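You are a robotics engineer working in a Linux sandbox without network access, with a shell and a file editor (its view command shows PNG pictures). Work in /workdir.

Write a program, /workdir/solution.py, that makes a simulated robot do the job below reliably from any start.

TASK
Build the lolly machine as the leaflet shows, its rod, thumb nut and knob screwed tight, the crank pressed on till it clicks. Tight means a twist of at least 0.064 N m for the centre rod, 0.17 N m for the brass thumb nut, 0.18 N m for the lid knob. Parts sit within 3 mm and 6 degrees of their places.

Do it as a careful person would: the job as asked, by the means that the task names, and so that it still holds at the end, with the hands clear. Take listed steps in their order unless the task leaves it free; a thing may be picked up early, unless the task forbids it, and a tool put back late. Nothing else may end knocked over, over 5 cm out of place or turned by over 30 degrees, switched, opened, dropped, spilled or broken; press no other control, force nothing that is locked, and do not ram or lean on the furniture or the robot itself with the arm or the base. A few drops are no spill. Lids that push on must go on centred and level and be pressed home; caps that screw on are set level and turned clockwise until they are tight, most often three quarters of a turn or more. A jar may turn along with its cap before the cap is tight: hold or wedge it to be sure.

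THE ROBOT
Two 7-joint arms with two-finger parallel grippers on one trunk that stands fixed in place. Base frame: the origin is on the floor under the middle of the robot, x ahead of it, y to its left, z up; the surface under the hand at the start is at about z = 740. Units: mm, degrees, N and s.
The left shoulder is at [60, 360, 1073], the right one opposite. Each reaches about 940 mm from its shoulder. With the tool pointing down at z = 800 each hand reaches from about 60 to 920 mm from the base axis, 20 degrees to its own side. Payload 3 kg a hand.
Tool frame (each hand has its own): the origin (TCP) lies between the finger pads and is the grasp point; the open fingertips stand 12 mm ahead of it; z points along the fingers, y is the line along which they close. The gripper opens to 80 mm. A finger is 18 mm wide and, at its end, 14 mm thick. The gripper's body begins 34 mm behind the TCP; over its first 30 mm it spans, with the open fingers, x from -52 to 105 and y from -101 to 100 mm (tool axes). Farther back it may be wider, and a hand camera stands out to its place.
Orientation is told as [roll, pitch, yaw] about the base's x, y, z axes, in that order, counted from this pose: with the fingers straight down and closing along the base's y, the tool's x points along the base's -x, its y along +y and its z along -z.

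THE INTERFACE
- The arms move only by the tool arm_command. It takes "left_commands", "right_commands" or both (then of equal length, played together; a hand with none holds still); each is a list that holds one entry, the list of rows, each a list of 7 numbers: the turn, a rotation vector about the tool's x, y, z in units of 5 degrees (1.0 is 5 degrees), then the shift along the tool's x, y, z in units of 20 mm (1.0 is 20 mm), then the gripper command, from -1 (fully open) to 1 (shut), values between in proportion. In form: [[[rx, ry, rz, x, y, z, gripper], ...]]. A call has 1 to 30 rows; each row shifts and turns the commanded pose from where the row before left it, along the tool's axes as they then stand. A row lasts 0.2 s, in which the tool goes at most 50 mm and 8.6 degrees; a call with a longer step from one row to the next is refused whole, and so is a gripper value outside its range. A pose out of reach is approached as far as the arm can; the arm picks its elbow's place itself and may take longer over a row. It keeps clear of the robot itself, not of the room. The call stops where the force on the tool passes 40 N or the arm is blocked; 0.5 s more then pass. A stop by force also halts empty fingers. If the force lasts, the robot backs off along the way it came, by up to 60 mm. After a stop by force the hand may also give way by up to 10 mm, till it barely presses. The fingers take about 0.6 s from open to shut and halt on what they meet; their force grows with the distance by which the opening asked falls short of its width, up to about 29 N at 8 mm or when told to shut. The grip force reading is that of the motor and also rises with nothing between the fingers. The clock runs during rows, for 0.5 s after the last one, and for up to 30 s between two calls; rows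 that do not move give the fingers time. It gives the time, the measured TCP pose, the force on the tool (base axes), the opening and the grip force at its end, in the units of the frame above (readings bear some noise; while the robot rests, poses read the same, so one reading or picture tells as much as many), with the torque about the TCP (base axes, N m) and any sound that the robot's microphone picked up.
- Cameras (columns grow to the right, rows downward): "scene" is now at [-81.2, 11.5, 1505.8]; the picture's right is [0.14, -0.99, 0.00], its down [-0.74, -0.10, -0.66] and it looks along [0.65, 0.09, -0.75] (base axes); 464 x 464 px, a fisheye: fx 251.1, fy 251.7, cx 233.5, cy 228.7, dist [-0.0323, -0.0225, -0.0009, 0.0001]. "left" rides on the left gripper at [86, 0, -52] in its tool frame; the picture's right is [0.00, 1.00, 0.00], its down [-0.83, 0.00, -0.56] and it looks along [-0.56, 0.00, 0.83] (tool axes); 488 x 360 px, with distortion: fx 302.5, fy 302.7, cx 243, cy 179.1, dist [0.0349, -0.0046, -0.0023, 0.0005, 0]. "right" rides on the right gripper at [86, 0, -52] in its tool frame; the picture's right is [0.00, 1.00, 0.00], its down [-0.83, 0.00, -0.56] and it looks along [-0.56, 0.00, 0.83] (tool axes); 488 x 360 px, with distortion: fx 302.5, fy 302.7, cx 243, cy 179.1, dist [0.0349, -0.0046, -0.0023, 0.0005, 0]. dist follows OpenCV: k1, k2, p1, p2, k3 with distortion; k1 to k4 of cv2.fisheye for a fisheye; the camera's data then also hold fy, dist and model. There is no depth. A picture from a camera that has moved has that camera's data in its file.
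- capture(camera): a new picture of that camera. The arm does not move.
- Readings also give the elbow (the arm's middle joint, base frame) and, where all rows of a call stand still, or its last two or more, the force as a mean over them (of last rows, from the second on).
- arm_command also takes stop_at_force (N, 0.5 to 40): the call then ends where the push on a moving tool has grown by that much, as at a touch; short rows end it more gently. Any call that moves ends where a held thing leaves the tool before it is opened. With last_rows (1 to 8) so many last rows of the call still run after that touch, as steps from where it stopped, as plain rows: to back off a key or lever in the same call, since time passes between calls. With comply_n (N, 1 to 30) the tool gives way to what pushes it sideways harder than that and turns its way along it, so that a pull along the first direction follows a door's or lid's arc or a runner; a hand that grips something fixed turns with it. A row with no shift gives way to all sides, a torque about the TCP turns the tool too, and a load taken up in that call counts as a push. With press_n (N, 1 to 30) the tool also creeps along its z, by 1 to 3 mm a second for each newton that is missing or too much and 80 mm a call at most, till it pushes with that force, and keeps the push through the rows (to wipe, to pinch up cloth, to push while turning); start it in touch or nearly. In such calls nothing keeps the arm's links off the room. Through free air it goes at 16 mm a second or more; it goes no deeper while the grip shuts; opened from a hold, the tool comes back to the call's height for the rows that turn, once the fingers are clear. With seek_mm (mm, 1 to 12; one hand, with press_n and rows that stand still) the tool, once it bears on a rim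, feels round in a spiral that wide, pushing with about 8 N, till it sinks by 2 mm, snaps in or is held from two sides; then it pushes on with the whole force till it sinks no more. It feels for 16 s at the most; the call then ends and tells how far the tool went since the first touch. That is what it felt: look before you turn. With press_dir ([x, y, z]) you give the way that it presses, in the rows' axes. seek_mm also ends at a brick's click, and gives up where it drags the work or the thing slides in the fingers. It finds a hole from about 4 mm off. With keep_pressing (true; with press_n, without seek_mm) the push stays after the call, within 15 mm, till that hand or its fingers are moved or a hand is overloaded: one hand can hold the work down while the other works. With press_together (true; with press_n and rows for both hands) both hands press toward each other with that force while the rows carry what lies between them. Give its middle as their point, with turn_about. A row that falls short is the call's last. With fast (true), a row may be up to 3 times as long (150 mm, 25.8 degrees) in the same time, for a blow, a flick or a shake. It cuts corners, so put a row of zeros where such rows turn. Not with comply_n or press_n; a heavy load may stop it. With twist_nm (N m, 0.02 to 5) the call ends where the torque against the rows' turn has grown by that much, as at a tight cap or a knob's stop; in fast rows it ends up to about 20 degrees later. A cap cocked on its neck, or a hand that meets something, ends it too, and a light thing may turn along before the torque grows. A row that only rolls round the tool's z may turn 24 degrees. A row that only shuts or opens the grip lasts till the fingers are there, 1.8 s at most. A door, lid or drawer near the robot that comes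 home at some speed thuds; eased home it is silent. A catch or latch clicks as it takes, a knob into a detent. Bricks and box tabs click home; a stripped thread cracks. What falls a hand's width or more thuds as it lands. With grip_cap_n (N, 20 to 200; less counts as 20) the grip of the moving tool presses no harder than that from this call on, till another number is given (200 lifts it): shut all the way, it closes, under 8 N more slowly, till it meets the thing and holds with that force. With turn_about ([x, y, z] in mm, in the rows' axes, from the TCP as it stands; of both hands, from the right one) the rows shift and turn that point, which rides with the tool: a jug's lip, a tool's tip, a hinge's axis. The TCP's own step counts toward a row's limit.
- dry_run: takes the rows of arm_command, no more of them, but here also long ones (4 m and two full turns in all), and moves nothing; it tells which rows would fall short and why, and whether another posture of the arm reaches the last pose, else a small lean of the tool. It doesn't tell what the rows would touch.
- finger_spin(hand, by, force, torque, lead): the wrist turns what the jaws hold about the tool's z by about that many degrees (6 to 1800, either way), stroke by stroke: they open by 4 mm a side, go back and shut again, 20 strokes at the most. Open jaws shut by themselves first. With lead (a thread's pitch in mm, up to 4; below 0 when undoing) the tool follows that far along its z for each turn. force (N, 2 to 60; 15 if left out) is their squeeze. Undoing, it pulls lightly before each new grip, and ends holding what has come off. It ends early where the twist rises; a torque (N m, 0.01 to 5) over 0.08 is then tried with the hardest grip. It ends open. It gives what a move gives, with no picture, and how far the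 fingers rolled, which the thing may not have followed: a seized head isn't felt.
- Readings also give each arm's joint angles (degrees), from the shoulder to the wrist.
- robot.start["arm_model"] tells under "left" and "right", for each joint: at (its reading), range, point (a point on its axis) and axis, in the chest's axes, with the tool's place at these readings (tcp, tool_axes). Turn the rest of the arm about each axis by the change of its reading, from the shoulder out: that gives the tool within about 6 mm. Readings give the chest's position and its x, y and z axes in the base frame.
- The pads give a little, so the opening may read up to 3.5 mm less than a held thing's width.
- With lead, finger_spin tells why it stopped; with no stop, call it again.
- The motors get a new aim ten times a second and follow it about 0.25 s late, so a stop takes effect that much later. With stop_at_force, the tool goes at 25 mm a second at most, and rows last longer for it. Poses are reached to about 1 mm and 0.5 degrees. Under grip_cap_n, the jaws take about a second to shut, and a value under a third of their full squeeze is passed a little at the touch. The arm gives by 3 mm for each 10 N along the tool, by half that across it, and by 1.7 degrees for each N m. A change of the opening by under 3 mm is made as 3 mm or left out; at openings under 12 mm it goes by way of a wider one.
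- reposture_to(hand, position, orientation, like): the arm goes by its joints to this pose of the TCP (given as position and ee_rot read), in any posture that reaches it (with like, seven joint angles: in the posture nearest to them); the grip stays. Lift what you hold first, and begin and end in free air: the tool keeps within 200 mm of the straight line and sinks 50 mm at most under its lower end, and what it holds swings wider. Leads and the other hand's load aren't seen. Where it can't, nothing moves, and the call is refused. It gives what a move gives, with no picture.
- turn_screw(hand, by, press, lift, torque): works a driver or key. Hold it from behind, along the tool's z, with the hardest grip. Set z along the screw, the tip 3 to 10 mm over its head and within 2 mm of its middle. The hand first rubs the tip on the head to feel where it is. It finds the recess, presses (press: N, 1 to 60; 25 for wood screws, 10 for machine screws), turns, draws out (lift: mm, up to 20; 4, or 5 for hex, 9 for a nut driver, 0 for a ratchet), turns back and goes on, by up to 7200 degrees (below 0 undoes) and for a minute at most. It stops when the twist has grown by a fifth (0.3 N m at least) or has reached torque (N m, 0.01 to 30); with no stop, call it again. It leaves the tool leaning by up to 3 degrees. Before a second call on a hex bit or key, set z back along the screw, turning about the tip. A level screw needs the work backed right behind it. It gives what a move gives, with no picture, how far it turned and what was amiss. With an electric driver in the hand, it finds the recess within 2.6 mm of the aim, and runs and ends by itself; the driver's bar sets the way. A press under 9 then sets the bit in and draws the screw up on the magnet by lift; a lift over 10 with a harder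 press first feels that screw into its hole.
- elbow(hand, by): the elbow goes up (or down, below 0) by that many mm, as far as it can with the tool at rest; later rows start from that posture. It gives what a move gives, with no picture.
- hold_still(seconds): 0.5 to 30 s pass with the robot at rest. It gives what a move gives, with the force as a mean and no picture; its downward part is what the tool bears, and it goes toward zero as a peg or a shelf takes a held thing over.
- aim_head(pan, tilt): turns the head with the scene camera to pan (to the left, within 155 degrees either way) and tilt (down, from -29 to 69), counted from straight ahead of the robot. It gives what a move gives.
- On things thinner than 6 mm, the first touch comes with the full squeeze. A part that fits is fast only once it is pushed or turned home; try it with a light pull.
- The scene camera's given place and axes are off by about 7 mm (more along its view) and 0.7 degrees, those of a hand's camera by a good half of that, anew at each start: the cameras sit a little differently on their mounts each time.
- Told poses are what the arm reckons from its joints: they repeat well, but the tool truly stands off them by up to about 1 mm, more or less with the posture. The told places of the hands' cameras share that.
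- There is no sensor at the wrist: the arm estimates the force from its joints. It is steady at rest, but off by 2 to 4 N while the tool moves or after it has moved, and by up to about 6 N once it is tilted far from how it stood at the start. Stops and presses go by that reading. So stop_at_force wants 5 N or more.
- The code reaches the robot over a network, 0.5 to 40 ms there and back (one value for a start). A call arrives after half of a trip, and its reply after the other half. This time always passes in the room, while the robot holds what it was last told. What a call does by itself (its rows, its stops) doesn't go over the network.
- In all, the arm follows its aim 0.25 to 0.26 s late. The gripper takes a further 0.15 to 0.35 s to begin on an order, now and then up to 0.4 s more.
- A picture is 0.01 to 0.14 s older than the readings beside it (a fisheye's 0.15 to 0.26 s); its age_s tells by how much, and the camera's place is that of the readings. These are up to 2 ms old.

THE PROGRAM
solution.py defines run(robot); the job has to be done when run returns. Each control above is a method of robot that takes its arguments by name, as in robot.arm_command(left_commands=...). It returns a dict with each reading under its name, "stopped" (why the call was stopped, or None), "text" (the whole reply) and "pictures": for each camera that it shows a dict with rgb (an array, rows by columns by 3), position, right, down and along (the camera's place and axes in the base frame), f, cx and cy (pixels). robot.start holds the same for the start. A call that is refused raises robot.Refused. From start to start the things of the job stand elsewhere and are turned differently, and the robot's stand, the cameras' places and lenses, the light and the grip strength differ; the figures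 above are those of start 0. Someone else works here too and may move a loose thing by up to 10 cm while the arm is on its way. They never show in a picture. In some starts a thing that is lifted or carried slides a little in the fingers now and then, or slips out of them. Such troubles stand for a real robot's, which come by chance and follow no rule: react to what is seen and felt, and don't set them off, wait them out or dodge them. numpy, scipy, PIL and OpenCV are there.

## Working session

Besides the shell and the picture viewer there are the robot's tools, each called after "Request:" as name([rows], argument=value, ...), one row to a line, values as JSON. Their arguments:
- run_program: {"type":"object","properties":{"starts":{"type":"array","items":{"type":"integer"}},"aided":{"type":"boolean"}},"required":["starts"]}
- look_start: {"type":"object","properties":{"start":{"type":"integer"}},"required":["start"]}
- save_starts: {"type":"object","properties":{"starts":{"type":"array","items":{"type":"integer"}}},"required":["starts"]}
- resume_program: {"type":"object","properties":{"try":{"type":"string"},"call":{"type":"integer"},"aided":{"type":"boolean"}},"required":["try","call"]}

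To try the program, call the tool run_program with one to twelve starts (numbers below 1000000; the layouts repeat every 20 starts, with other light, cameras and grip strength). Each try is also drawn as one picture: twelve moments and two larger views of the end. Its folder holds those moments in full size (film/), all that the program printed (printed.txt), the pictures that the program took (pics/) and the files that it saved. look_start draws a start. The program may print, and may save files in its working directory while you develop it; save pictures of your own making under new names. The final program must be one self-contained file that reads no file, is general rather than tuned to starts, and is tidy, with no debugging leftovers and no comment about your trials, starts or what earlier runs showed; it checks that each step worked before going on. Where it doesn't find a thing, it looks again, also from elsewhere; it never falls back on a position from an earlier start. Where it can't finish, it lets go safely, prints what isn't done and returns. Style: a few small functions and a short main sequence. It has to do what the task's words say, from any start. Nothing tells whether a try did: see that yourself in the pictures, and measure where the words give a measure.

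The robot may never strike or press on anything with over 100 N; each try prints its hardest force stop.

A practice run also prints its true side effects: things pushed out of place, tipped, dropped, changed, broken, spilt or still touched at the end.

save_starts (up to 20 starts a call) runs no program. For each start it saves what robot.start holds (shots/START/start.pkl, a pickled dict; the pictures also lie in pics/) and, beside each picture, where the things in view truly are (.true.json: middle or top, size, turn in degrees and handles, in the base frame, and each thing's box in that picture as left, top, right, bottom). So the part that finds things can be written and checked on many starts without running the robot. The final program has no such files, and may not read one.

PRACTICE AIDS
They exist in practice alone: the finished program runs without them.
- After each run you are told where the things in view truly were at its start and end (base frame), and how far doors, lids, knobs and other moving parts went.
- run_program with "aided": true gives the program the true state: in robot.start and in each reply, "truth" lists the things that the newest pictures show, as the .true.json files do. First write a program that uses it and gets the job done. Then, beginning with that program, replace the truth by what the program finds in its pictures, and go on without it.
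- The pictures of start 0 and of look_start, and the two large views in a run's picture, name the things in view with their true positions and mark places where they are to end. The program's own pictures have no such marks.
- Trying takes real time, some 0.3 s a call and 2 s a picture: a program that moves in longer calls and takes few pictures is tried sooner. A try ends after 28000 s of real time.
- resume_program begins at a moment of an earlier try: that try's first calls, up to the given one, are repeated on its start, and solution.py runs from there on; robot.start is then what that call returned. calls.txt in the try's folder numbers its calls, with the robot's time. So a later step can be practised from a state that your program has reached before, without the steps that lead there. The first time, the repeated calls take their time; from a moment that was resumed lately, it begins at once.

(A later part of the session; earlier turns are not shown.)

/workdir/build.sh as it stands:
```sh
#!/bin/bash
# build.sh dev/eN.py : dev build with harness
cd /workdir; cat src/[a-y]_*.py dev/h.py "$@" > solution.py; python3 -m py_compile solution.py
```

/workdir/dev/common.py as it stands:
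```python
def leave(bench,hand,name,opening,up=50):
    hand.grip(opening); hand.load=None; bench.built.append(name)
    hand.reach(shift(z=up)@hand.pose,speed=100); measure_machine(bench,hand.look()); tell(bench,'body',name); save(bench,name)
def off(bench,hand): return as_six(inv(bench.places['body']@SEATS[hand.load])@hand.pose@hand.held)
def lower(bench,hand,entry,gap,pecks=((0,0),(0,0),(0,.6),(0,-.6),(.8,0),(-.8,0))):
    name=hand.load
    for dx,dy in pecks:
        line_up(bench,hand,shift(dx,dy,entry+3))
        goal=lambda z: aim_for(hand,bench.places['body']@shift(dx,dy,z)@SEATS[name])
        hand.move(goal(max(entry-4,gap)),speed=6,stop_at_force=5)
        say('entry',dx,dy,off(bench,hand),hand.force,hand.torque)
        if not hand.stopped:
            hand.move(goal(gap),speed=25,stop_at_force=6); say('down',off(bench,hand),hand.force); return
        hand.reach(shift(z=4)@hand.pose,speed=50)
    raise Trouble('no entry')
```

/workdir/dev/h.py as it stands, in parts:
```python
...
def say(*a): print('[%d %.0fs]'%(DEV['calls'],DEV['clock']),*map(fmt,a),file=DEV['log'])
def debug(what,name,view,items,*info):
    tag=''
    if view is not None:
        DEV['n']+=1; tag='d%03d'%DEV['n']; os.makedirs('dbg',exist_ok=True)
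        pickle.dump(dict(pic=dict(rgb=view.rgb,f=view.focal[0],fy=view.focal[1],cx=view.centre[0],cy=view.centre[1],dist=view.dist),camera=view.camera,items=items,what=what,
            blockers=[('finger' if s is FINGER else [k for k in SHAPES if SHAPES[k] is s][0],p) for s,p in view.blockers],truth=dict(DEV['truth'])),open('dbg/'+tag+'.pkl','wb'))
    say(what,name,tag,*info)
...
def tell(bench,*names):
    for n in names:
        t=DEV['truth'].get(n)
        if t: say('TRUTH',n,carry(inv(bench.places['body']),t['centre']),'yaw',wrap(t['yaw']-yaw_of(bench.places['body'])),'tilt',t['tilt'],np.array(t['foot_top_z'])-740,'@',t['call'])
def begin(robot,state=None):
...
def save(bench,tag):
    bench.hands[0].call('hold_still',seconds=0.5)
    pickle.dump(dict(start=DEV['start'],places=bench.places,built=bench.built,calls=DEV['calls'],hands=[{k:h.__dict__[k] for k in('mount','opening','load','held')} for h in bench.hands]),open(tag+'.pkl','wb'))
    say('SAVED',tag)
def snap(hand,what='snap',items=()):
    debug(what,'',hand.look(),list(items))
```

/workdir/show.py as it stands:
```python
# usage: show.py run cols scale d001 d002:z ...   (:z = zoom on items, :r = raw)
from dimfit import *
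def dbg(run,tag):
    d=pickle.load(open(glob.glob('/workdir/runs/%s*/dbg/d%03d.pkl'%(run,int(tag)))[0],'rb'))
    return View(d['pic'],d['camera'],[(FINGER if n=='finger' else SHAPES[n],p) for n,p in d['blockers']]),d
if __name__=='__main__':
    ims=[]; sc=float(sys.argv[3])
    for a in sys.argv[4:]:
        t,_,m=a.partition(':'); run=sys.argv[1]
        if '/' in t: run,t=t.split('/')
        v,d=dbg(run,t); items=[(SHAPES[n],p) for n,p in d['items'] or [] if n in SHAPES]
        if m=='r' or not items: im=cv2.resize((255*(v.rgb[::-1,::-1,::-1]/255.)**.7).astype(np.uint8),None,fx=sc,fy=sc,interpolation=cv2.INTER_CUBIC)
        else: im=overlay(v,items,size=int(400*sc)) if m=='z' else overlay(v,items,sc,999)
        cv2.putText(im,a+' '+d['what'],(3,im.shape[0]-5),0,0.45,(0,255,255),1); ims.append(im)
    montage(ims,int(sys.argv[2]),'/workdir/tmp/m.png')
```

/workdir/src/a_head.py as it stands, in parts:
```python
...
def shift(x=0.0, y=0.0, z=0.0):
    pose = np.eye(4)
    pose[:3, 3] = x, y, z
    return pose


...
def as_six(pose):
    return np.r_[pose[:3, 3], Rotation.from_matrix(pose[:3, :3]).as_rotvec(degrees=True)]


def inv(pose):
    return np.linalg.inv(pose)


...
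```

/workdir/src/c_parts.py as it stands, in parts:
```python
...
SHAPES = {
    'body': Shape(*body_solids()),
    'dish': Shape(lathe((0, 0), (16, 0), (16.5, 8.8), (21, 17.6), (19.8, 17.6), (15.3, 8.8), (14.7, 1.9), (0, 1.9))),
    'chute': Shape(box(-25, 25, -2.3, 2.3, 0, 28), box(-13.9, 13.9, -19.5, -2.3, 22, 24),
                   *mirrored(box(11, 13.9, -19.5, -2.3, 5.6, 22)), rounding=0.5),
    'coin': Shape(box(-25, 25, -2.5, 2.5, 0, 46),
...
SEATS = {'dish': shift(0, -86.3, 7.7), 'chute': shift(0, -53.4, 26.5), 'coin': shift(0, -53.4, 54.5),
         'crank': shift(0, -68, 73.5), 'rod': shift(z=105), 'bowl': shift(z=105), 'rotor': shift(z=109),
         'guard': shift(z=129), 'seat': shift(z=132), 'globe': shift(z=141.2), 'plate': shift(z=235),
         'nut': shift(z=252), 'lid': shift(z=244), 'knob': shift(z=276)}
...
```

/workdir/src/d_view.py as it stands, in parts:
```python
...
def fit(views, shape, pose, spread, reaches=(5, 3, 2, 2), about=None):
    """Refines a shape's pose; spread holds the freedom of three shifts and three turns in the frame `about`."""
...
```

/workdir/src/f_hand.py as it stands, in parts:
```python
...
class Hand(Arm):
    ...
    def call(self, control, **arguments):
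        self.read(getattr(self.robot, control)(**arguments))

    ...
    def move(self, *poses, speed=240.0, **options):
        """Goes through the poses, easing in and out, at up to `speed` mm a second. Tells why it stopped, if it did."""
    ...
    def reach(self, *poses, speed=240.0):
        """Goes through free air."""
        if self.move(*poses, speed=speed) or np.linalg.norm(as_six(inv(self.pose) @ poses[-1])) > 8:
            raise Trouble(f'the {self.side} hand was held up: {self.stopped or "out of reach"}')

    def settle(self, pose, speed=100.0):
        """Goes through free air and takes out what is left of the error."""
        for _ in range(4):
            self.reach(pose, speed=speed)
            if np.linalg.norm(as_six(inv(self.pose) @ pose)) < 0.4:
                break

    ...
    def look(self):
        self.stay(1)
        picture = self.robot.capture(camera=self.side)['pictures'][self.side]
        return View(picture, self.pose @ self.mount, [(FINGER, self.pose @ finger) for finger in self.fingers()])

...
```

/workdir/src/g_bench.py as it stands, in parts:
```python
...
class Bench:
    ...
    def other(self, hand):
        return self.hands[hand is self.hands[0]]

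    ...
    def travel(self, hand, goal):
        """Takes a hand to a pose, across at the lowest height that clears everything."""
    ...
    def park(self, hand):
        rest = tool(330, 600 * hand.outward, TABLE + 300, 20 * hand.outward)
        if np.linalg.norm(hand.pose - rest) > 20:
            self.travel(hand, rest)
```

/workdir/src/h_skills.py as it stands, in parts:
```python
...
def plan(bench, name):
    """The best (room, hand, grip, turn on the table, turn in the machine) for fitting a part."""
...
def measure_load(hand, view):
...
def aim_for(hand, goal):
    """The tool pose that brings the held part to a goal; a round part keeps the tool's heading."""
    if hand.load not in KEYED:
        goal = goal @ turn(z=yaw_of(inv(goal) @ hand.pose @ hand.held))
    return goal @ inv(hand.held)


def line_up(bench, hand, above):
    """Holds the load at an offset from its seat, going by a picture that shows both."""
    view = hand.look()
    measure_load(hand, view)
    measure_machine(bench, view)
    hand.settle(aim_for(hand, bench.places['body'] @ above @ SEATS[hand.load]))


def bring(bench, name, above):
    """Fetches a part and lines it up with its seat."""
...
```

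```bash
cd /workdir; ./lg 024 230; python3 show.py 024 3 1.1 1:r 3 4 5 6
```

```text
[173 195s] 0 [-0.68 -9.02 -0.12 -0.31 -0.1  -0.23] [-0.42 -0.84 -1.8 ]
[174 196s] 1 [-0.35 -7.08 -0.52 -0.31 -0.1  -0.23] [-0.07 -1.41 -1.8 ]
[175 197s] 2 [-0.13 -5.17 -0.65 -0.41 -0.1  -0.23] [-0.33 -1.84 -2.3 ]
[176 198s] 3 [ 0.02 -2.42  0.38 -0.31 -0.1  -0.23] [ 0.15 -0.49 -2.2 ]
[177 199s] 4 [-0.04 -0.94 -0.35 -0.41  0.   -0.23] [ 0.12 -0.19 -2.9 ]
[178 200s] 5 [ 0.3  -0.34 -0.61 -0.61  0.   -0.23] [-0.27 -3.54 -2.3 ]
[179 200s] 6 [ 0.23  0.42 -0.57 -0.81  0.   -0.23] [-0.13 -7.24 -2.5 ]
[180 201s] 7 [ 0.36  1.41 -0.5  -0.91  0.   -0.33] [-0.22 -9.56 -2.3 ]
[181 202s] 8 [ 0.82  2.96 -0.5  -0.91  0.   -0.33] [ -1.07 -12.25  -1.1 ]
[182 203s] 9 [ 1.28  4.61 -0.6  -0.91  0.1  -0.42] [ -2.23 -14.87   0.  ]
[183 204s]    > arm_command heard: snap
[183 204s] 10 [ 1.18  6.18 -0.43 -1.01  0.   -0.53] [ -2.36 -16.69   1.  ]
[185 205s] snap  d001
[185 205s] TRUTH body [  1.49 -23.41  57.96] yaw -0.69 tilt 0 [  0. 117.] @ 185
[185 205s] TRUTH coin [  1.75 -58.54  76.96] yaw -0.69 tilt 90 [ 54. 100.] @ 185
[185 205s] TRUTH crank [  1.15 -73.66  71.96] yaw -0.69 tilt 90 [64. 80.] @ 185
[186 206s] relax [ 0.7   3.59 -0.14 -0.71  0.   -0.43] [-1.03 -5.12 -3.3 ]
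[188 207s] snap  d002
[188 207s] TRUTH body [  1.68 -25.4   57.96] yaw -0.69 tilt 0 [  0. 117.] @ 188
[188 207s] TRUTH coin [  0.94 -60.62  76.96] yaw -0.69 tilt 90 [ 54. 100.] @ 188
[188 207s] TRUTH crank [  0.34 -75.74  71.96] yaw -0.69 tilt 90 [64. 80.] @ 188
[192 210s] machine  d003 [ 1.83 -0.47  0.06 -0.91] [0.57 0.62 0.26 0.44 0.36]
[192 210s] TRUTH body [ -0.53 -27.02  57.9 ] yaw 0.22 tilt 0 [  0. 117.] @ 192
[192 210s] TRUTH crank [ -0.08 -77.27  70.9 ] yaw 0.22 tilt 92 [62. 79.] @ 192
[193 211s] SAVED crank
[194 213s] plan rod  right 31.93
[195 214s]    > arm_command left hand out of reach, approached as far as the arm can: row 5 (row 5: the arm would meet the other arm; short by 35.0 mm and 0.0 degrees)Traceback (most recent call last):
  File "/workdir/show.py", line 11, in <module>
    v,d=dbg(run,t); items=[(SHAPES[n],p) for n,p in d['items'] or [] if n in SHAPES]
        ~~~^^^^^^^
  File "/workdir/show.py", line 4, in dbg
    d=pickle.load(open(glob.glob('/workdir/runs/%s*/dbg/d%03d.pkl'%(run,int(tag)))[0],'rb'))
                       ~~~~~~~~~~~~~~~~~~~~~~~~~~~~~~~~~~~~~~~~~~~~~~~~~~~~~~~~~~~^^^
IndexError: list index out of range
```

View /workdir/tmp/m.png

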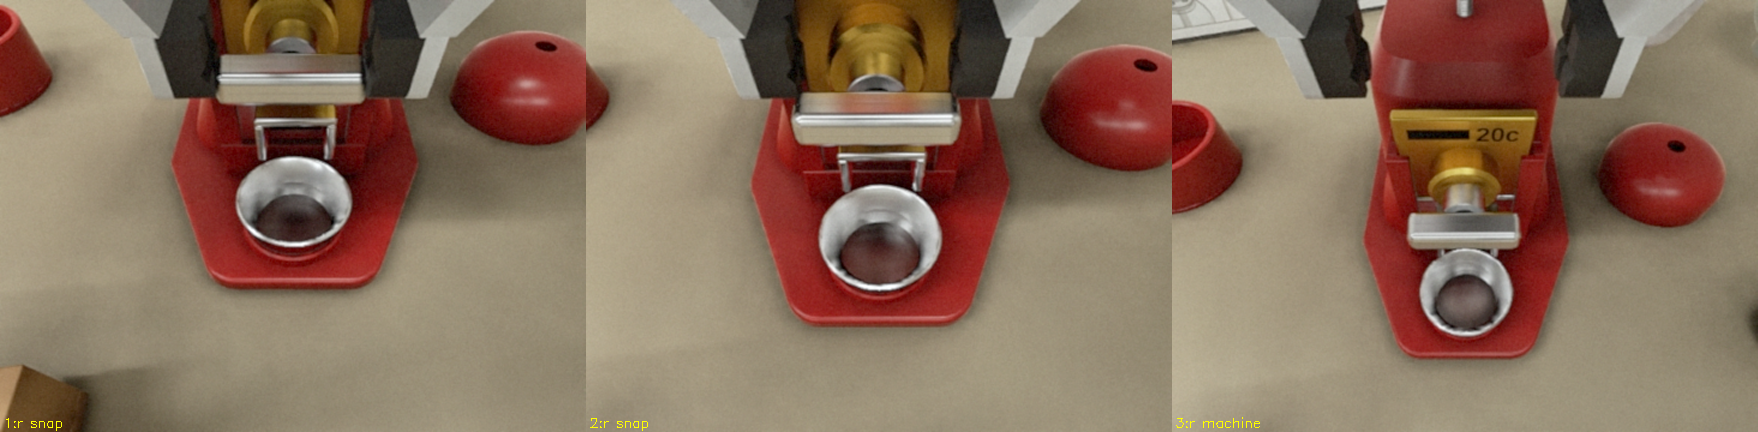

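```bash
cd /workdir
sed -i "s/'crank': shift(0, -68, 73.5)/'crank': shift(0, -67.2, 72.8)/" src/c_parts.py
cat > dev/e9.py <<'E'
def run(robot):
    bench=begin(robot,'024_start#/crank.pkl'); hand=bench.hands[0]; other=bench.hands[1]; B=bench.places['body']
    other.reach(B@shift(0,30,30)@inv(B)@other.pose,speed=100); bench.park(other)
    name='rod'
    room, hand, grip, t1, t2 = plan(bench, name); say(room,hand.side)
    bench.places[name]=bench.places[name]@t1
    bench.park(bench.other(hand)); hand.opening=80
    P=bench.places[name]; views=[]
    for dy in(-45,45):
        bench.travel(hand,shift(z=45)@P@grip@shift(20,dy,0)); views.append(hand.look())
    pose,share=fit(views,SHAPES[name],P,(3,3,1,2,2,0),(8,5,3,2,2))
    for v in views: debug('rod',name,v,[(name,pose)],as_six(inv(P)@pose),share)
    goal=pose@grip; hand.opening=24; hand.reach(shift(z=45)@goal); hand.settle(goal); hand.grip(0); hand.load,hand.held=name,inv(grip); del bench.places[name]
    say(hand.width); hand.reach(shift(z=50)@goal,speed=60); say(hand.force)
    bench.travel(hand,B@shift(z=20)@SEATS[name]@t2@grip); line_up(bench,hand,shift(z=16)); save(bench,'rod0')
    hand.move(aim_for(hand,bench.places['body']@shift(z=0)@SEATS[name]),speed=6,stop_at_force=5); say('down',off(bench,hand),hand.force); snap(hand); tell(bench,'rod','body'); save(bench,'rod1')
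E
./build.sh dev/common.py dev/e9.py
```

```text
(no output)
```

Request:
resume_program(try="024_start22", call=193, aided=true)

```text
start 22: the program ran to its end; ended at 256 s after 33 calls; force stops 0; side effects: lolly rod is still touched; picture: runs/025_start22/film.png
truly, at the start (base frame, mm): lolly machine body middle [647.0, -18.0, 798.0], turned -94.0 degrees; catch dish middle [795.0, -144.0, 749.0], turned -37.0 degrees; chute plate middle [447.0, -14.0, 752.0], turned -41.0 degrees; coin mechanism middle [496.0, 169.0, 771.0], turned -89.0 degrees; feed bowl middle [712.0, 156.0, 757.0], turned -131.0 degrees; portion rotor middle [670.0, 299.0, 750.0], turned -35.0 degrees; rotor guard middle [425.0, 176.0, 749.0], turned 3.0 degrees; globe seat middle [589.0, -395.0, 748.0], turned 45.0 degrees; clear globe middle [785.0, -305.0, 790.0], turned -35.0 degrees; globe top plate middle [721.0, -442.0, 749.0], turned 49.0 degrees; domed lid middle [668.0, -139.0, 756.0], turned 87.0 degrees; crank handle middle [602.0, 343.0, 748.0], turned 103.0 degrees; centre rod middle [506.0, 84.0, 838.0], turned -89.0 degrees; lid knob middle [569.0, -162.0, 751.0], turned -50.0 degrees; timber parts holder middle [505.0, 179.0, 757.0], turned -89.0 degrees
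truly, at the end (base frame, mm): lolly machine body middle [651.0, -16.0, 798.0], turned -96.0 degrees; catch dish middle [592.0, -10.0, 757.0], turned -112.0 degrees; chute plate middle [616.0, -13.0, 780.0], turned -96.0 degrees; coin mechanism middle [615.0, -13.0, 817.0], turned -96.0 degrees; feed bowl middle [712.0, 156.0, 757.0], turned -131.0 degrees; portion rotor middle [670.0, 299.0, 750.0], turned -35.0 degrees; rotor guard middle [425.0, 176.0, 749.0], turned 3.0 degrees; globe seat middle [589.0, -395.0, 748.0], turned 45.0 degrees; clear globe middle [785.0, -305.0, 790.0], turned -35.0 degrees; globe top plate middle [721.0, -442.0, 749.0], turned 49.0 degrees; domed lid middle [668.0, -139.0, 756.0], turned 87.0 degrees; crank handle middle [601.0, -11.0, 811.0], turned -96.0 degrees; centre rod middle [678.0, -19.0, 943.0], turned 114.0 degrees; brass thumb nut middle [460.0, -155.0, 747.0], turned -55.0 degrees; lid knob middle [569.0, -162.0, 751.0], turned -50.0 degrees; timber parts holder middle [505.0, 181.0, 757.0], turned -89.0 degrees
```

```bash
cd /workdir; ./lg 025 230; python3 show.py 025 3 1.1 1 2 3 4 5:r
```

```text
[196 219s] 31.93 right
[206 233s] rod rod d001 [ 0.54 -1.78  0.92  0.03 -0.13  0.  ] 0.64
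[206 233s] rod rod d002 [ 0.54 -1.78  0.92  0.03 -0.13  0.  ] 0.64
[212 240s] 7.5
[213 241s] [ 0.2  0.3 -1. ]
[217 248s] load rod d003 [ 0.11 -0.06  0.    0.08 -0.2   0.01] 0.7
[217 248s] machine  d004 [-0.61 -0.42 -0.    0.53] [0.6  0.62 0.6  0.38 0.14]
[222 252s] SAVED rod0
[223 255s]    > arm_command stopped in row 9 (right hand): the force on the tool changed by as much as was asked; the commanded pose now lies on the row's line, as far along as the tool got
[223 255s] down [-0.29 -0.28  6.9  -0.12  0.06 44.39] [-0.7  0.8  1.4]
[225 255s] snap  d005
[225 255s] TRUTH rod [  0.14   0.56 202.9 ] yaw -150.31 tilt 0 [111. 295.] @ 225
[225 255s] TRUTH body [ -0.17 -26.61  57.9 ] yaw -0.31 tilt 0 [  0. 117.] @ 225
[226 256s] SAVED rod1
```

View /workdir/tmp/m.png

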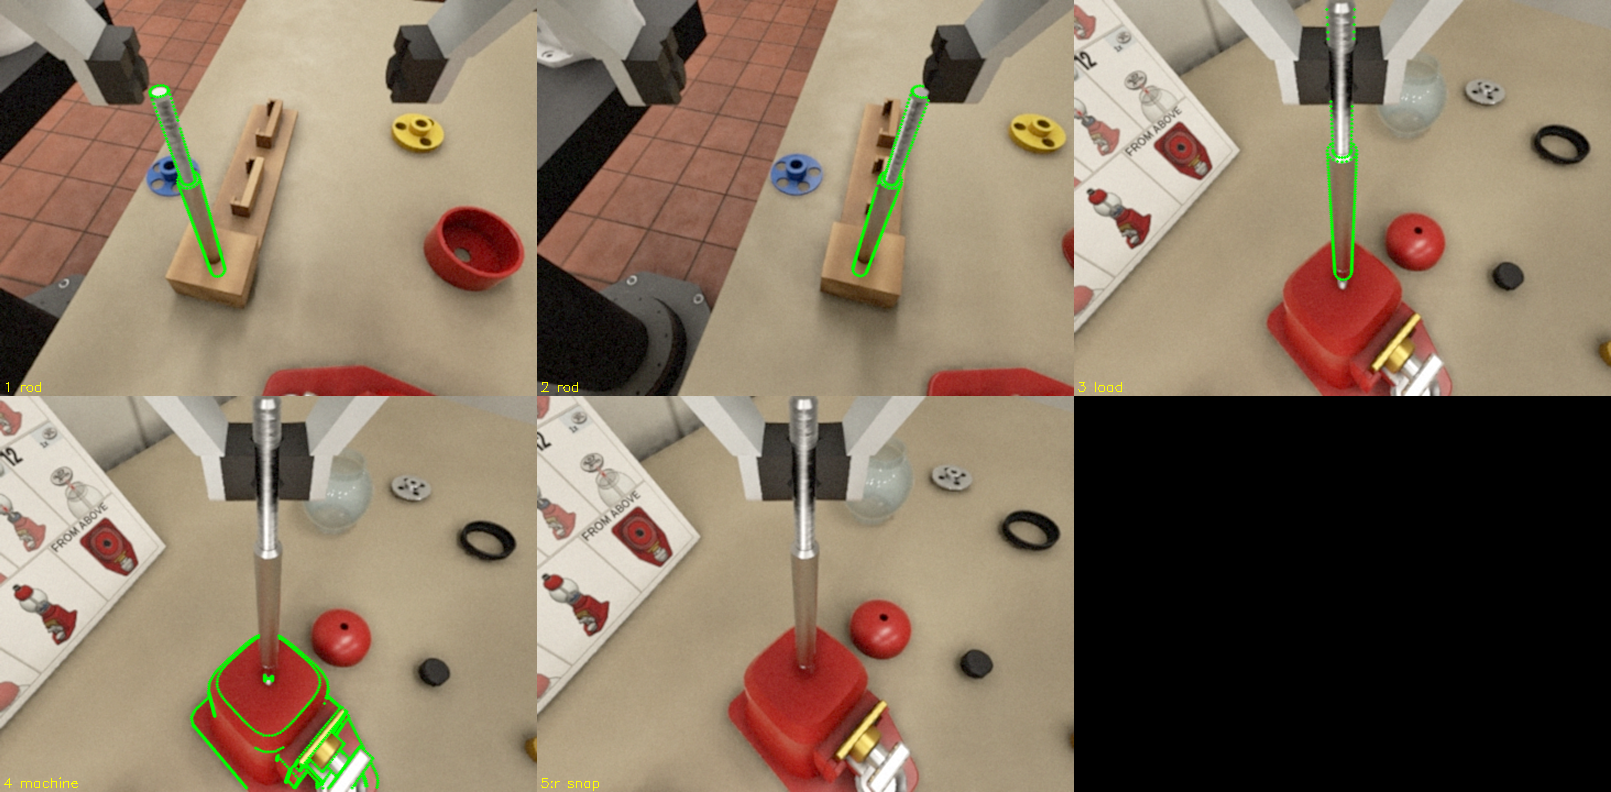

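```bash
cd /workdir && cat > dev/e9.py <<'E'
def run(robot):
    bench=begin(robot,'025_start#/rod1.pkl'); hand=bench.hands[1]; B=bench.places['body']
    for i in range(6):
        hand.call('finger_spin',hand=hand.side,by=360,force=30,torque=0.1,lead=1.5); t=hand.text; hand.opening=float(hand.width)
        say(off(bench,hand),hand.force,hand.torque,hand.width,hand.joints); snap(hand); tell(bench,'rod','body')
        if 'twist' in t: break
    save(bench,'rod2')
E
./build.sh dev/common.py dev/e9.py
```

```text
(no output)
```

Request:
resume_program(try="025_start22", call=226, aided=true)

```text
start 22: the program ran to its end; ended at 432 s after 19 calls; force stops 0; side effects: none; picture: runs/026_start22/film.png
truly, at the start (base frame, mm): lolly machine body middle [647.0, -18.0, 798.0], turned -94.0 degrees; catch dish middle [795.0, -144.0, 749.0], turned -37.0 degrees; chute plate middle [447.0, -14.0, 752.0], turned -41.0 degrees; coin mechanism middle [496.0, 169.0, 771.0], turned -89.0 degrees; feed bowl middle [712.0, 156.0, 757.0], turned -131.0 degrees; portion rotor middle [670.0, 299.0, 750.0], turned -35.0 degrees; rotor guard middle [425.0, 176.0, 749.0], turned 3.0 degrees; globe seat middle [589.0, -395.0, 748.0], turned 45.0 degrees; clear globe middle [785.0, -305.0, 790.0], turned -35.0 degrees; globe top plate middle [721.0, -442.0, 749.0], turned 49.0 degrees; domed lid middle [668.0, -139.0, 756.0], turned 87.0 degrees; crank handle middle [602.0, 343.0, 748.0], turned 103.0 degrees; centre rod middle [506.0, 84.0, 838.0], turned -89.0 degrees; lid knob middle [569.0, -162.0, 751.0], turned -50.0 degrees; timber parts holder middle [505.0, 179.0, 757.0], turned -89.0 degrees
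truly, at the end (base frame, mm): lolly machine body middle [651.0, -17.0, 798.0], turned -96.0 degrees; catch dish middle [592.0, -10.0, 757.0], turned -112.0 degrees; chute plate middle [617.0, -14.0, 780.0], turned -96.0 degrees; coin mechanism middle [616.0, -13.0, 817.0], turned -96.0 degrees; feed bowl middle [712.0, 156.0, 757.0], turned -131.0 degrees; portion rotor middle [670.0, 299.0, 750.0], turned -35.0 degrees; rotor guard middle [425.0, 176.0, 749.0], turned 3.0 degrees; globe seat middle [589.0, -395.0, 748.0], turned 45.0 degrees; clear globe middle [785.0, -305.0, 790.0], turned -35.0 degrees; globe top plate middle [721.0, -442.0, 749.0], turned 49.0 degrees; domed lid middle [668.0, -139.0, 756.0], turned 87.0 degrees; crank handle middle [601.0, -11.0, 811.0], turned -96.0 degrees; centre rod middle [678.0, -20.0, 937.0], turned 120.0 degrees; lid knob middle [569.0, -162.0, 751.0], turned -50.0 degrees; timber parts holder middle [505.0, 181.0, 757.0], turned -89.0 degrees; lolly machine leaflet middle [983.0, 115.0, 873.0], turned -77.0 degrees
```

```bash
cd /workdir; ./lg 026 430
```

```text
[227 283s]    > finger_spin fingers rolled: 360.0 | strokes: 3
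[227 283s] [ 0.72  0.31  6.3   0.05 -0.09 44.49] [-0.2  0.3  2.2] [ 0.14 -0.03 -0.03] 14.3 [35.5 31.  -8.5 82.8  4.9 66.5 77.4]
[229 284s] snap  d001
[229 284s] TRUTH rod [  0.14   0.56 201.9 ] yaw -150.31 tilt 0 [110. 294.] @ 229
[229 284s] TRUTH body [ -0.17 -26.61  57.9 ] yaw -0.31 tilt 0 [  0. 117.] @ 229
[230 310s]    > finger_spin fingers rolled: 360.0 | strokes: 3
[230 310s] [ 1.11  1.94  5.41  0.4  -0.39 44.29] [-1.5  1.2  1.3] [ 0.02 -0.31  0.12] 14.3 [33.2 30.7 -5.5 83.3  2.9 65.8 78.7]
[232 311s] snap  d002
[232 311s] TRUTH rod [  0.14   0.56 200.9 ] yaw -150.31 tilt 0 [109. 293.] @ 232
[232 311s] TRUTH body [ -0.17 -26.61  57.9 ] yaw -0.31 tilt 0 [  0. 117.] @ 232
[233 338s]    > finger_spin fingers rolled: 360.0 | strokes: 3
[233 338s] [ 2.31  1.93  4.61  0.19 -0.7  44.08] [-0.6  1.   0.9] [-0.03 -0.21  0.05] 14.3 [32.1 30.9 -4.1 82.9  1.8 66.2 79.5]
[235 339s] snap  d003
[235 339s] TRUTH rod [  0.14   0.56 199.9 ] yaw -151.31 tilt 0 [108. 292.] @ 235
[235 339s] TRUTH body [ -0.17 -26.61  57.9 ] yaw -0.31 tilt 0 [  0. 117.] @ 235
[236 367s]    > finger_spin fingers rolled: 360.0 | strokes: 3
[236 367s] [ 1.64  2.56  3.71  0.3  -0.43 43.89] [0.1 0.5 0.9] [ 0.   -0.09 -0.18] 14.3 [31.4 30.9 -3.2 83.2  1.6 65.8 79.8]
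[238 367s] snap  d004
[238 367s] TRUTH rod [  0.14   0.56 198.9 ] yaw -151.31 tilt 0 [107. 291.] @ 238
[238 367s] TRUTH body [ -0.17 -26.61  57.9 ] yaw -0.31 tilt 0 [  0. 117.] @ 238
[239 395s]    > finger_spin fingers rolled: 360.0 | strokes: 3
[239 395s] [ 1.21  0.38  2.8  -0.1  -0.26 43.79] [-0.7  0.8  2.2] [-0.02 -0.23 -0.01] 14.3 [31.  31.1 -2.8 82.9  1.5 66.2 79.9]
[241 396s] snap  d005
[241 396s] TRUTH rod [  1.13   0.66 197.9 ] yaw -151.31 tilt 0 [106. 290.] @ 241
[241 396s] TRUTH body [  0.83 -26.51  57.9 ] yaw -0.31 tilt 0 [  0. 117.] @ 241
[242 430s]    > finger_spin fingers rolled: 317.0 | strokes: 4 | stopped: the twist at the wrist rose to the torque asked for
[242 430s] [  1.23   0.66   1.9   -0.15  -0.02 110.19] [-0.6  1.5  0. ] [0.12 0.03 0.05] 14.3 [22.9 31.4  7.6 82.6 -4.3 66.5 16.6]
[244 431s] snap  d006
[244 431s] TRUTH rod [  1.13   0.66 196.9 ] yaw -144.31 tilt 0 [105. 289.] @ 244
[244 431s] TRUTH body [  0.83 -26.51  57.9 ] yaw -0.31 tilt 0 [  0. 117.] @ 244
[245 432s] SAVED rod2
```

```bash
cd /workdir
cat > dev/e9.py <<'E'
def run(robot):
    bench=begin(robot,'026_start#/rod2.pkl'); hand=bench.hands[1]; B=bench.places['body']
    for tq in (0.1,0.14,0.2,0.3,0.6):
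        hand.call('finger_spin',hand=hand.side,by=90,force=30,torque=tq,lead=1); hand.opening=float(hand.width)
        say(tq,off(bench,hand)); snap(hand); tell(bench,'rod','body')
E
./build.sh dev/common.py dev/e9.py
```

```text
(no output)
```

Request:
resume_program(try="026_start22", call=245, aided=true)

```text
start 22: the program ran to its end; ended at 508 s after 15 calls; force stops 0; side effects: none; picture: runs/027_start22/film.png
truly, at the start (base frame, mm): lolly machine body middle [647.0, -18.0, 798.0], turned -94.0 degrees; catch dish middle [795.0, -144.0, 749.0], turned -37.0 degrees; chute plate middle [447.0, -14.0, 752.0], turned -41.0 degrees; coin mechanism middle [496.0, 169.0, 771.0], turned -89.0 degrees; feed bowl middle [712.0, 156.0, 757.0], turned -131.0 degrees; portion rotor middle [670.0, 299.0, 750.0], turned -35.0 degrees; rotor guard middle [425.0, 176.0, 749.0], turned 3.0 degrees; globe seat middle [589.0, -395.0, 748.0], turned 45.0 degrees; clear globe middle [785.0, -305.0, 790.0], turned -35.0 degrees; globe top plate middle [721.0, -442.0, 749.0], turned 49.0 degrees; domed lid middle [668.0, -139.0, 756.0], turned 87.0 degrees; crank handle middle [602.0, 343.0, 748.0], turned 103.0 degrees; centre rod middle [506.0, 84.0, 838.0], turned -89.0 degrees; lid knob middle [569.0, -162.0, 751.0], turned -50.0 degrees; timber parts holder middle [505.0, 179.0, 757.0], turned -89.0 degrees
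truly, at the end (base frame, mm): lolly machine body middle [652.0, -16.0, 798.0], turned -96.0 degrees; catch dish middle [592.0, -10.0, 757.0], turned -112.0 degrees; chute plate middle [617.0, -13.0, 780.0], turned -96.0 degrees; coin mechanism middle [616.0, -13.0, 817.0], turned -96.0 degrees; feed bowl middle [712.0, 156.0, 757.0], turned -131.0 degrees; portion rotor middle [670.0, 299.0, 750.0], turned -35.0 degrees; rotor guard middle [425.0, 176.0, 749.0], turned 3.0 degrees; globe seat middle [589.0, -395.0, 748.0], turned 45.0 degrees; clear globe middle [785.0, -305.0, 790.0], turned -35.0 degrees; globe top plate middle [721.0, -442.0, 749.0], turned 49.0 degrees; domed lid middle [668.0, -139.0, 756.0], turned 87.0 degrees; crank handle middle [601.0, -11.0, 811.0], turned -96.0 degrees; centre rod middle [678.0, -19.0, 937.0], turned 114.0 degrees; lid knob middle [569.0, -162.0, 751.0], turned -50.0 degrees; timber parts holder middle [505.0, 181.0, 757.0], turned -89.0 degrees; lolly machine leaflet middle [983.0, 115.0, 873.0], turned -77.0 degrees
```

```bash
cd /workdir; ./lg 027 430 | grep -v snap
```

```text
[246 444s]    > finger_spin fingers rolled: 2.0 | strokes: 2 | stopped: the twist at the wrist rose to the torque asked for
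[246 444s] 0.1 [  1.11   0.74   2.    -0.15  -0.01 108.09]
[248 445s] TRUTH rod [  1.13   0.66 196.9 ] yaw -147.31 tilt 0 [105. 289.] @ 248
[248 445s] TRUTH body [  0.83 -26.51  57.9 ] yaw -0.31 tilt 0 [  0. 117.] @ 248
[249 456s]    > finger_spin fingers rolled: 2.0 | strokes: 2 | stopped: the twist at the wrist rose to the torque asked for
[249 456s] 0.14 [  0.9    1.17   2.1   -0.06  -0.08 103.19]
[251 457s] TRUTH rod [  1.13   0.66 196.9 ] yaw -150.31 tilt 0 [105. 289.] @ 251
[251 457s] TRUTH body [  0.83 -26.51  57.9 ] yaw -0.31 tilt 0 [  0. 117.] @ 251
[252 472s]    > finger_spin fingers rolled: 90.0 | strokes: 2
[252 472s] 0.2 [ 0.88  0.62  2.6  -0.07 -0.06 73.29]
[254 473s] TRUTH rod [  1.13   0.66 196.9 ] yaw -150.31 tilt 0 [105. 289.] @ 254
[254 473s] TRUTH body [  0.83 -26.51  57.9 ] yaw -0.31 tilt 0 [  0. 117.] @ 254
[255 487s]    > finger_spin fingers rolled: 90.0 | strokes: 2
[255 487s] 0.3 [ 0.13  0.47  2.7  -0.12  0.06 43.59]
[257 487s] TRUTH rod [  0.14   0.56 196.9 ] yaw -150.31 tilt 0 [105. 289.] @ 257
[257 487s] TRUTH body [ -0.27 -25.61  57.9 ] yaw -0.31 tilt 0 [  0. 117.] @ 257
[258 508s]    > finger_spin fingers rolled: 90.0 | strokes: 2
[258 508s] 0.6 [ 1.05  0.87  3.2  -0.14  0.03 73.89]
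[260 508s] TRUTH rod [  0.14   0.56 196.9 ] yaw -150.31 tilt 0 [105. 289.] @ 260
[260 508s] TRUTH body [ -0.27 -25.61  57.9 ] yaw -0.31 tilt 0 [  0. 117.] @ 260
```

```bash
cd /workdir
cat > dev/e9.py <<'E'
def slide(bench,hand,*zs,speed=25):
    for z in zs:
        hand.move(aim_for(hand,bench.places['body']@shift(z=z)@SEATS[hand.load]),speed=speed,stop_at_force=5); say('down',z,off(bench,hand),hand.force)
        measure_load(hand,hand.look()); tell(bench,hand.load)
def run(robot):
    bench=begin(robot,'026_start#/rod2.pkl'); hand=bench.hands[1]; B=bench.places['body']
    leave(bench,hand,'rod',40)
    hand=bring(bench,'bowl',shift(z=195)); save(bench,'bowl0'); tell(bench,'bowl')
    slide(bench,hand,170,130); slide(bench,hand,118,speed=6); slide(bench,hand,60,1)
    leave(bench,hand,'bowl',12,up=200)
E
./build.sh dev/common.py dev/e9.py
```

```text
(no output)
```

Request:
resume_program(try="026_start22", call=245, aided=true)

```text
start 22: the program ran to its end; ended at 493 s after 46 calls; force stops 0; side effects: none; picture: runs/028_start22/film.png
truly, at the start (base frame, mm): lolly machine body middle [647.0, -18.0, 798.0], turned -94.0 degrees; catch dish middle [795.0, -144.0, 749.0], turned -37.0 degrees; chute plate middle [447.0, -14.0, 752.0], turned -41.0 degrees; coin mechanism middle [496.0, 169.0, 771.0], turned -89.0 degrees; feed bowl middle [712.0, 156.0, 757.0], turned -131.0 degrees; portion rotor middle [670.0, 299.0, 750.0], turned -35.0 degrees; rotor guard middle [425.0, 176.0, 749.0], turned 3.0 degrees; globe seat middle [589.0, -395.0, 748.0], turned 45.0 degrees; clear globe middle [785.0, -305.0, 790.0], turned -35.0 degrees; globe top plate middle [721.0, -442.0, 749.0], turned 49.0 degrees; domed lid middle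 [668.0, -139.0, 756.0], turned 87.0 degrees; crank handle middle [602.0, 343.0, 748.0], turned 103.0 degrees; centre rod middle [506.0, 84.0, 838.0], turned -89.0 degrees; lid knob middle [569.0, -162.0, 751.0], turned -50.0 degrees; timber parts holder middle [505.0, 179.0, 757.0], turned -89.0 degrees
truly, at the end (base frame, mm): lolly machine body middle [652.0, -17.0, 798.0], turned -96.0 degrees; catch dish middle [592.0, -10.0, 757.0], turned -112.0 degrees; coin mechanism middle [616.0, -13.0, 817.0], turned -96.0 degrees; feed bowl middle [679.0, -21.0, 861.0], turned -34.0 degrees; portion rotor middle [670.0, 299.0, 750.0], turned -35.0 degrees; rotor guard middle [425.0, 176.0, 749.0], turned 3.0 degrees; globe seat middle [589.0, -395.0, 748.0], turned 45.0 degrees; clear globe middle [785.0, -305.0, 790.0], turned -35.0 degrees; globe top plate middle [721.0, -442.0, 749.0], turned 49.0 degrees; domed lid middle [668.0, -139.0, 756.0], turned 87.0 degrees; crank handle middle [601.0, -12.0, 811.0], turned -96.0 degrees; centre rod middle [678.0, -20.0, 937.0], turned 120.0 degrees; lolly machine leaflet middle [983.0, 115.0, 873.0], turned -77.0 degrees; timber parts holder middle [505.0, 181.0, 757.0], turned -89.0 degrees
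```

```bash
cd /workdir; ./lg 028 200 | grep -v snap;  python3 show.py 028 4 0.95 1 2 3 4 5 7 9 10
```

```text
[249 435s] machine  d001 [ 1.21  0.16  0.   -0.62] [0.61 0.   0.47 0.33 0.23 0.58]
[249 435s] TRUTH body [ -0.09 -26.67  57.9 ] yaw 0.32 tilt 0 [  0. 117.] @ 249
[249 435s] TRUTH rod [ -0.08   0.49 196.9 ] yaw -143.68 tilt 0 [105. 289.] @ 249
[250 436s] SAVED rod
[250 436s] plan bowl  left 38.98
[256 448s] measure bowl d002 [-0.15 -0.73  0.08  0.    0.    0.  ] 0.65
[262 454s] gripped bowl  4.9 [-1.8  1.1  1.5]
[268 467s] load bowl d003 [-0.43  1.37 -0.01  2.01 -0.17  0.54] 0.52
[268 467s] machine  d004 [0.19 2.   0.   0.2 ] [0.47 0.61 0.   0.32 0.56 0.2 ]
[271 470s] SAVED bowl0
[271 470s] TRUTH bowl [  0.62  -0.4  315.9 ] yaw 62.12 tilt 2 [299. 334.] @ 271
[272 471s] down 170 [  0.85   0.89 170.11   0.32  -0.24 -59.24] [-0.4  0.2  0.1]
[274 472s] load bowl d005 [ 0.09  0.26 -0.01  0.8   0.88 -0.31] 0.53
[274 472s] TRUTH bowl [  0.51   0.59 290.9 ] yaw 62.12 tilt 2 [273. 310.] @ 274
[275 474s] down 130 [  0.01  -0.24 130.13   0.28   0.21 -58.39] [-0.6  0.4  0.2]
[277 475s] load bowl d006 [ 0.17  0.   -0.    0.04 -0.67 -0.17] 0.54
[277 475s] TRUTH bowl [ -0.38  -0.51 250.9 ] yaw 62.12 tilt 2 [233. 270.] @ 277
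[278 478s] down 118 [ -0.79  -0.06 118.13  -0.46  -0.19 -58.17] [-0.9  0.1 -0.2]
[280 479s] load bowl d007 [ 0.09  0.05 -0.    0.23  0.53 -0.05] 0.51
[280 479s] TRUTH bowl [ -0.38  -0.51 238.9 ] yaw 62.12 tilt 2 [222. 257.] @ 280
[281 482s] down 60 [ -0.12   0.08  60.47  -0.09   0.24 -57.97] [-0.2  2.5 -0.1]
[283 482s] load bowl d008 [ 0.58  0.09 -0.01  1.34 -0.02 -0.  ] 0.49
[283 482s] TRUTH bowl [ -0.38  -0.51 181.9 ] yaw 62.12 tilt 1 [165. 199.] @ 283
[284 486s] down 1 [ -0.04  -0.07   0.79  -0.23   0.05 -57.24] [-1.8  3.6 -0.2]
[286 486s] load bowl d009 [ 0.51  0.1  -0.01  0.78 -0.45  0.18] 0.48
[286 486s] TRUTH bowl [ -0.38  -0.51 121.9 ] yaw 62.12 tilt 1 [105. 139.] @ 286
[290 492s] machine  d010 [-0.55  0.09 -0.    0.32] [0.53 0.48 0.   0.33 0.47 0.52 0.65]
[290 492s] TRUTH body [ -0.09 -27.77  57.9 ] yaw -0.2 tilt 0 [  0. 117.] @ 290
[290 492s] TRUTH bowl [  1.16  -0.5  120.9 ] yaw 61.8 tilt 0 [105. 138.] @ 290
[291 493s] SAVED bowl
```

View /workdir/tmp/m.png

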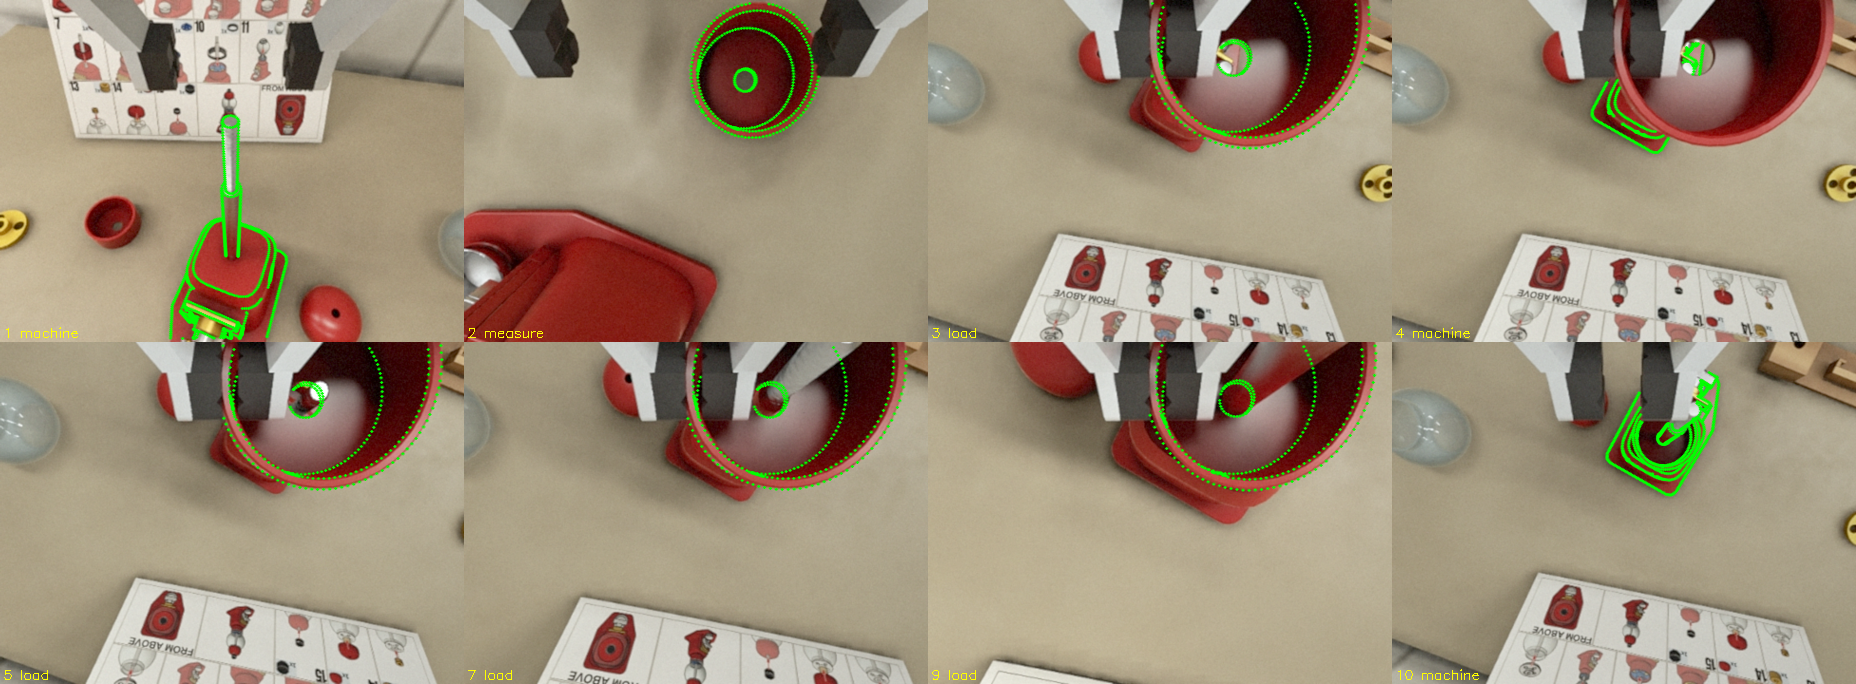

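```bash
cd /workdir && cat >> dev/common.py <<'E'
def slide(bench,hand,*zs,speed=25):
    for z in zs:
        hand.move(aim_for(hand,bench.places['body']@shift(z=z)@SEATS[hand.load]),speed=speed,stop_at_force=5); say('down',z,off(bench,hand),hand.force)
    measure_load(hand,hand.look()); tell(bench,hand.load)
E
cat > dev/e9.py <<'E'
def run(robot):
    bench=begin(robot,'028_start#/bowl.pkl')
    hand=bring(bench,'rotor',shift(z=191)); tell(bench,'rotor'); slide(bench,hand,130,75); slide(bench,hand,50,speed=8); leave(bench,hand,'rotor',34,up=140)
    hand=bring(bench,'guard',shift(z=171)); tell(bench,'guard'); slide(bench,hand,110,50); leave(bench,hand,'guard',34,up=130)
    hand=bring(bench,'seat',shift(z=170)); tell(bench,'seat'); slide(bench,hand,10); slide(bench,hand,-3,speed=8); leave(bench,hand,'seat',12,up=170)
    hand=bring(bench,'globe',shift(z=160)); tell(bench,'globe'); slide(bench,hand,12); slide(bench,hand,-3,speed=8); leave(bench,hand,'globe',76,up=90)
    hand=bring(bench,'plate',shift(z=65)); tell(bench,'plate'); slide(bench,hand,12); slide(bench,hand,-3,speed=8); leave(bench,hand,'plate',34,up=70)
    hand=bring(bench,'nut',shift(z=47)); tell(bench,'nut'); slide(bench,hand,0,speed=8); save(bench,'nut0')
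E
./build.sh dev/common.py dev/e9.py
```

```text
(no output)
```

Request:
resume_program(try="028_start22", call=291, aided=true)

```text
start 22: the program ran to its end; ended at 729 s after 177 calls; force stops 0; side effects: lolly nut is still touched; picture: runs/029_start22/film.png
truly, at the start (base frame, mm): lolly machine body middle [647.0, -18.0, 798.0], turned -94.0 degrees; catch dish middle [795.0, -144.0, 749.0], turned -37.0 degrees; chute plate middle [447.0, -14.0, 752.0], turned -41.0 degrees; coin mechanism middle [496.0, 169.0, 771.0], turned -89.0 degrees; feed bowl middle [712.0, 156.0, 757.0], turned -131.0 degrees; portion rotor middle [670.0, 299.0, 750.0], turned -35.0 degrees; rotor guard middle [425.0, 176.0, 749.0], turned 3.0 degrees; globe seat middle [589.0, -395.0, 748.0], turned 45.0 degrees; clear globe middle [785.0, -305.0, 790.0], turned -35.0 degrees; globe top plate middle [721.0, -442.0, 749.0], turned 49.0 degrees; domed lid middle [668.0, -139.0, 756.0], turned 87.0 degrees; crank handle middle [602.0, 343.0, 748.0], turned 103.0 degrees; centre rod middle [506.0, 84.0, 838.0], turned -89.0 degrees; lid knob middle [569.0, -162.0, 751.0], turned -50.0 degrees; timber parts holder middle [505.0, 179.0, 757.0], turned -89.0 degrees
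truly, at the end (base frame, mm): lolly machine body middle [652.0, -17.0, 798.0], turned -96.0 degrees; catch dish middle [592.0, -10.0, 757.0], turned -112.0 degrees; coin mechanism middle [616.0, -13.0, 817.0], turned -96.0 degrees; feed bowl middle [679.0, -21.0, 861.0], turned -34.0 degrees; portion rotor middle [679.0, -20.0, 859.0], turned 99.0 degrees; rotor guard middle [678.0, -20.0, 877.0], turned -36.0 degrees; globe seat middle [678.0, -20.0, 881.0], turned 96.0 degrees; clear globe middle [678.0, -20.0, 932.0], turned -21.0 degrees; globe top plate middle [678.0, -21.0, 984.0], turned -51.0 degrees; domed lid middle [668.0, -139.0, 756.0], turned 87.0 degrees; crank handle middle [601.0, -12.0, 811.0], turned -96.0 degrees; centre rod middle [678.0, -20.0, 937.0], turned 120.0 degrees; brass thumb nut middle [678.0, -21.0, 1035.0], turned -179.0 degrees; lid knob middle [569.0, -162.0, 751.0], turned -50.0 degrees; timber parts holder middle [505.0, 181.0, 757.0], turned -89.0 degrees; lolly machine leaflet middle [983.0, 115.0, 873.0], turned -77.0 degrees
```

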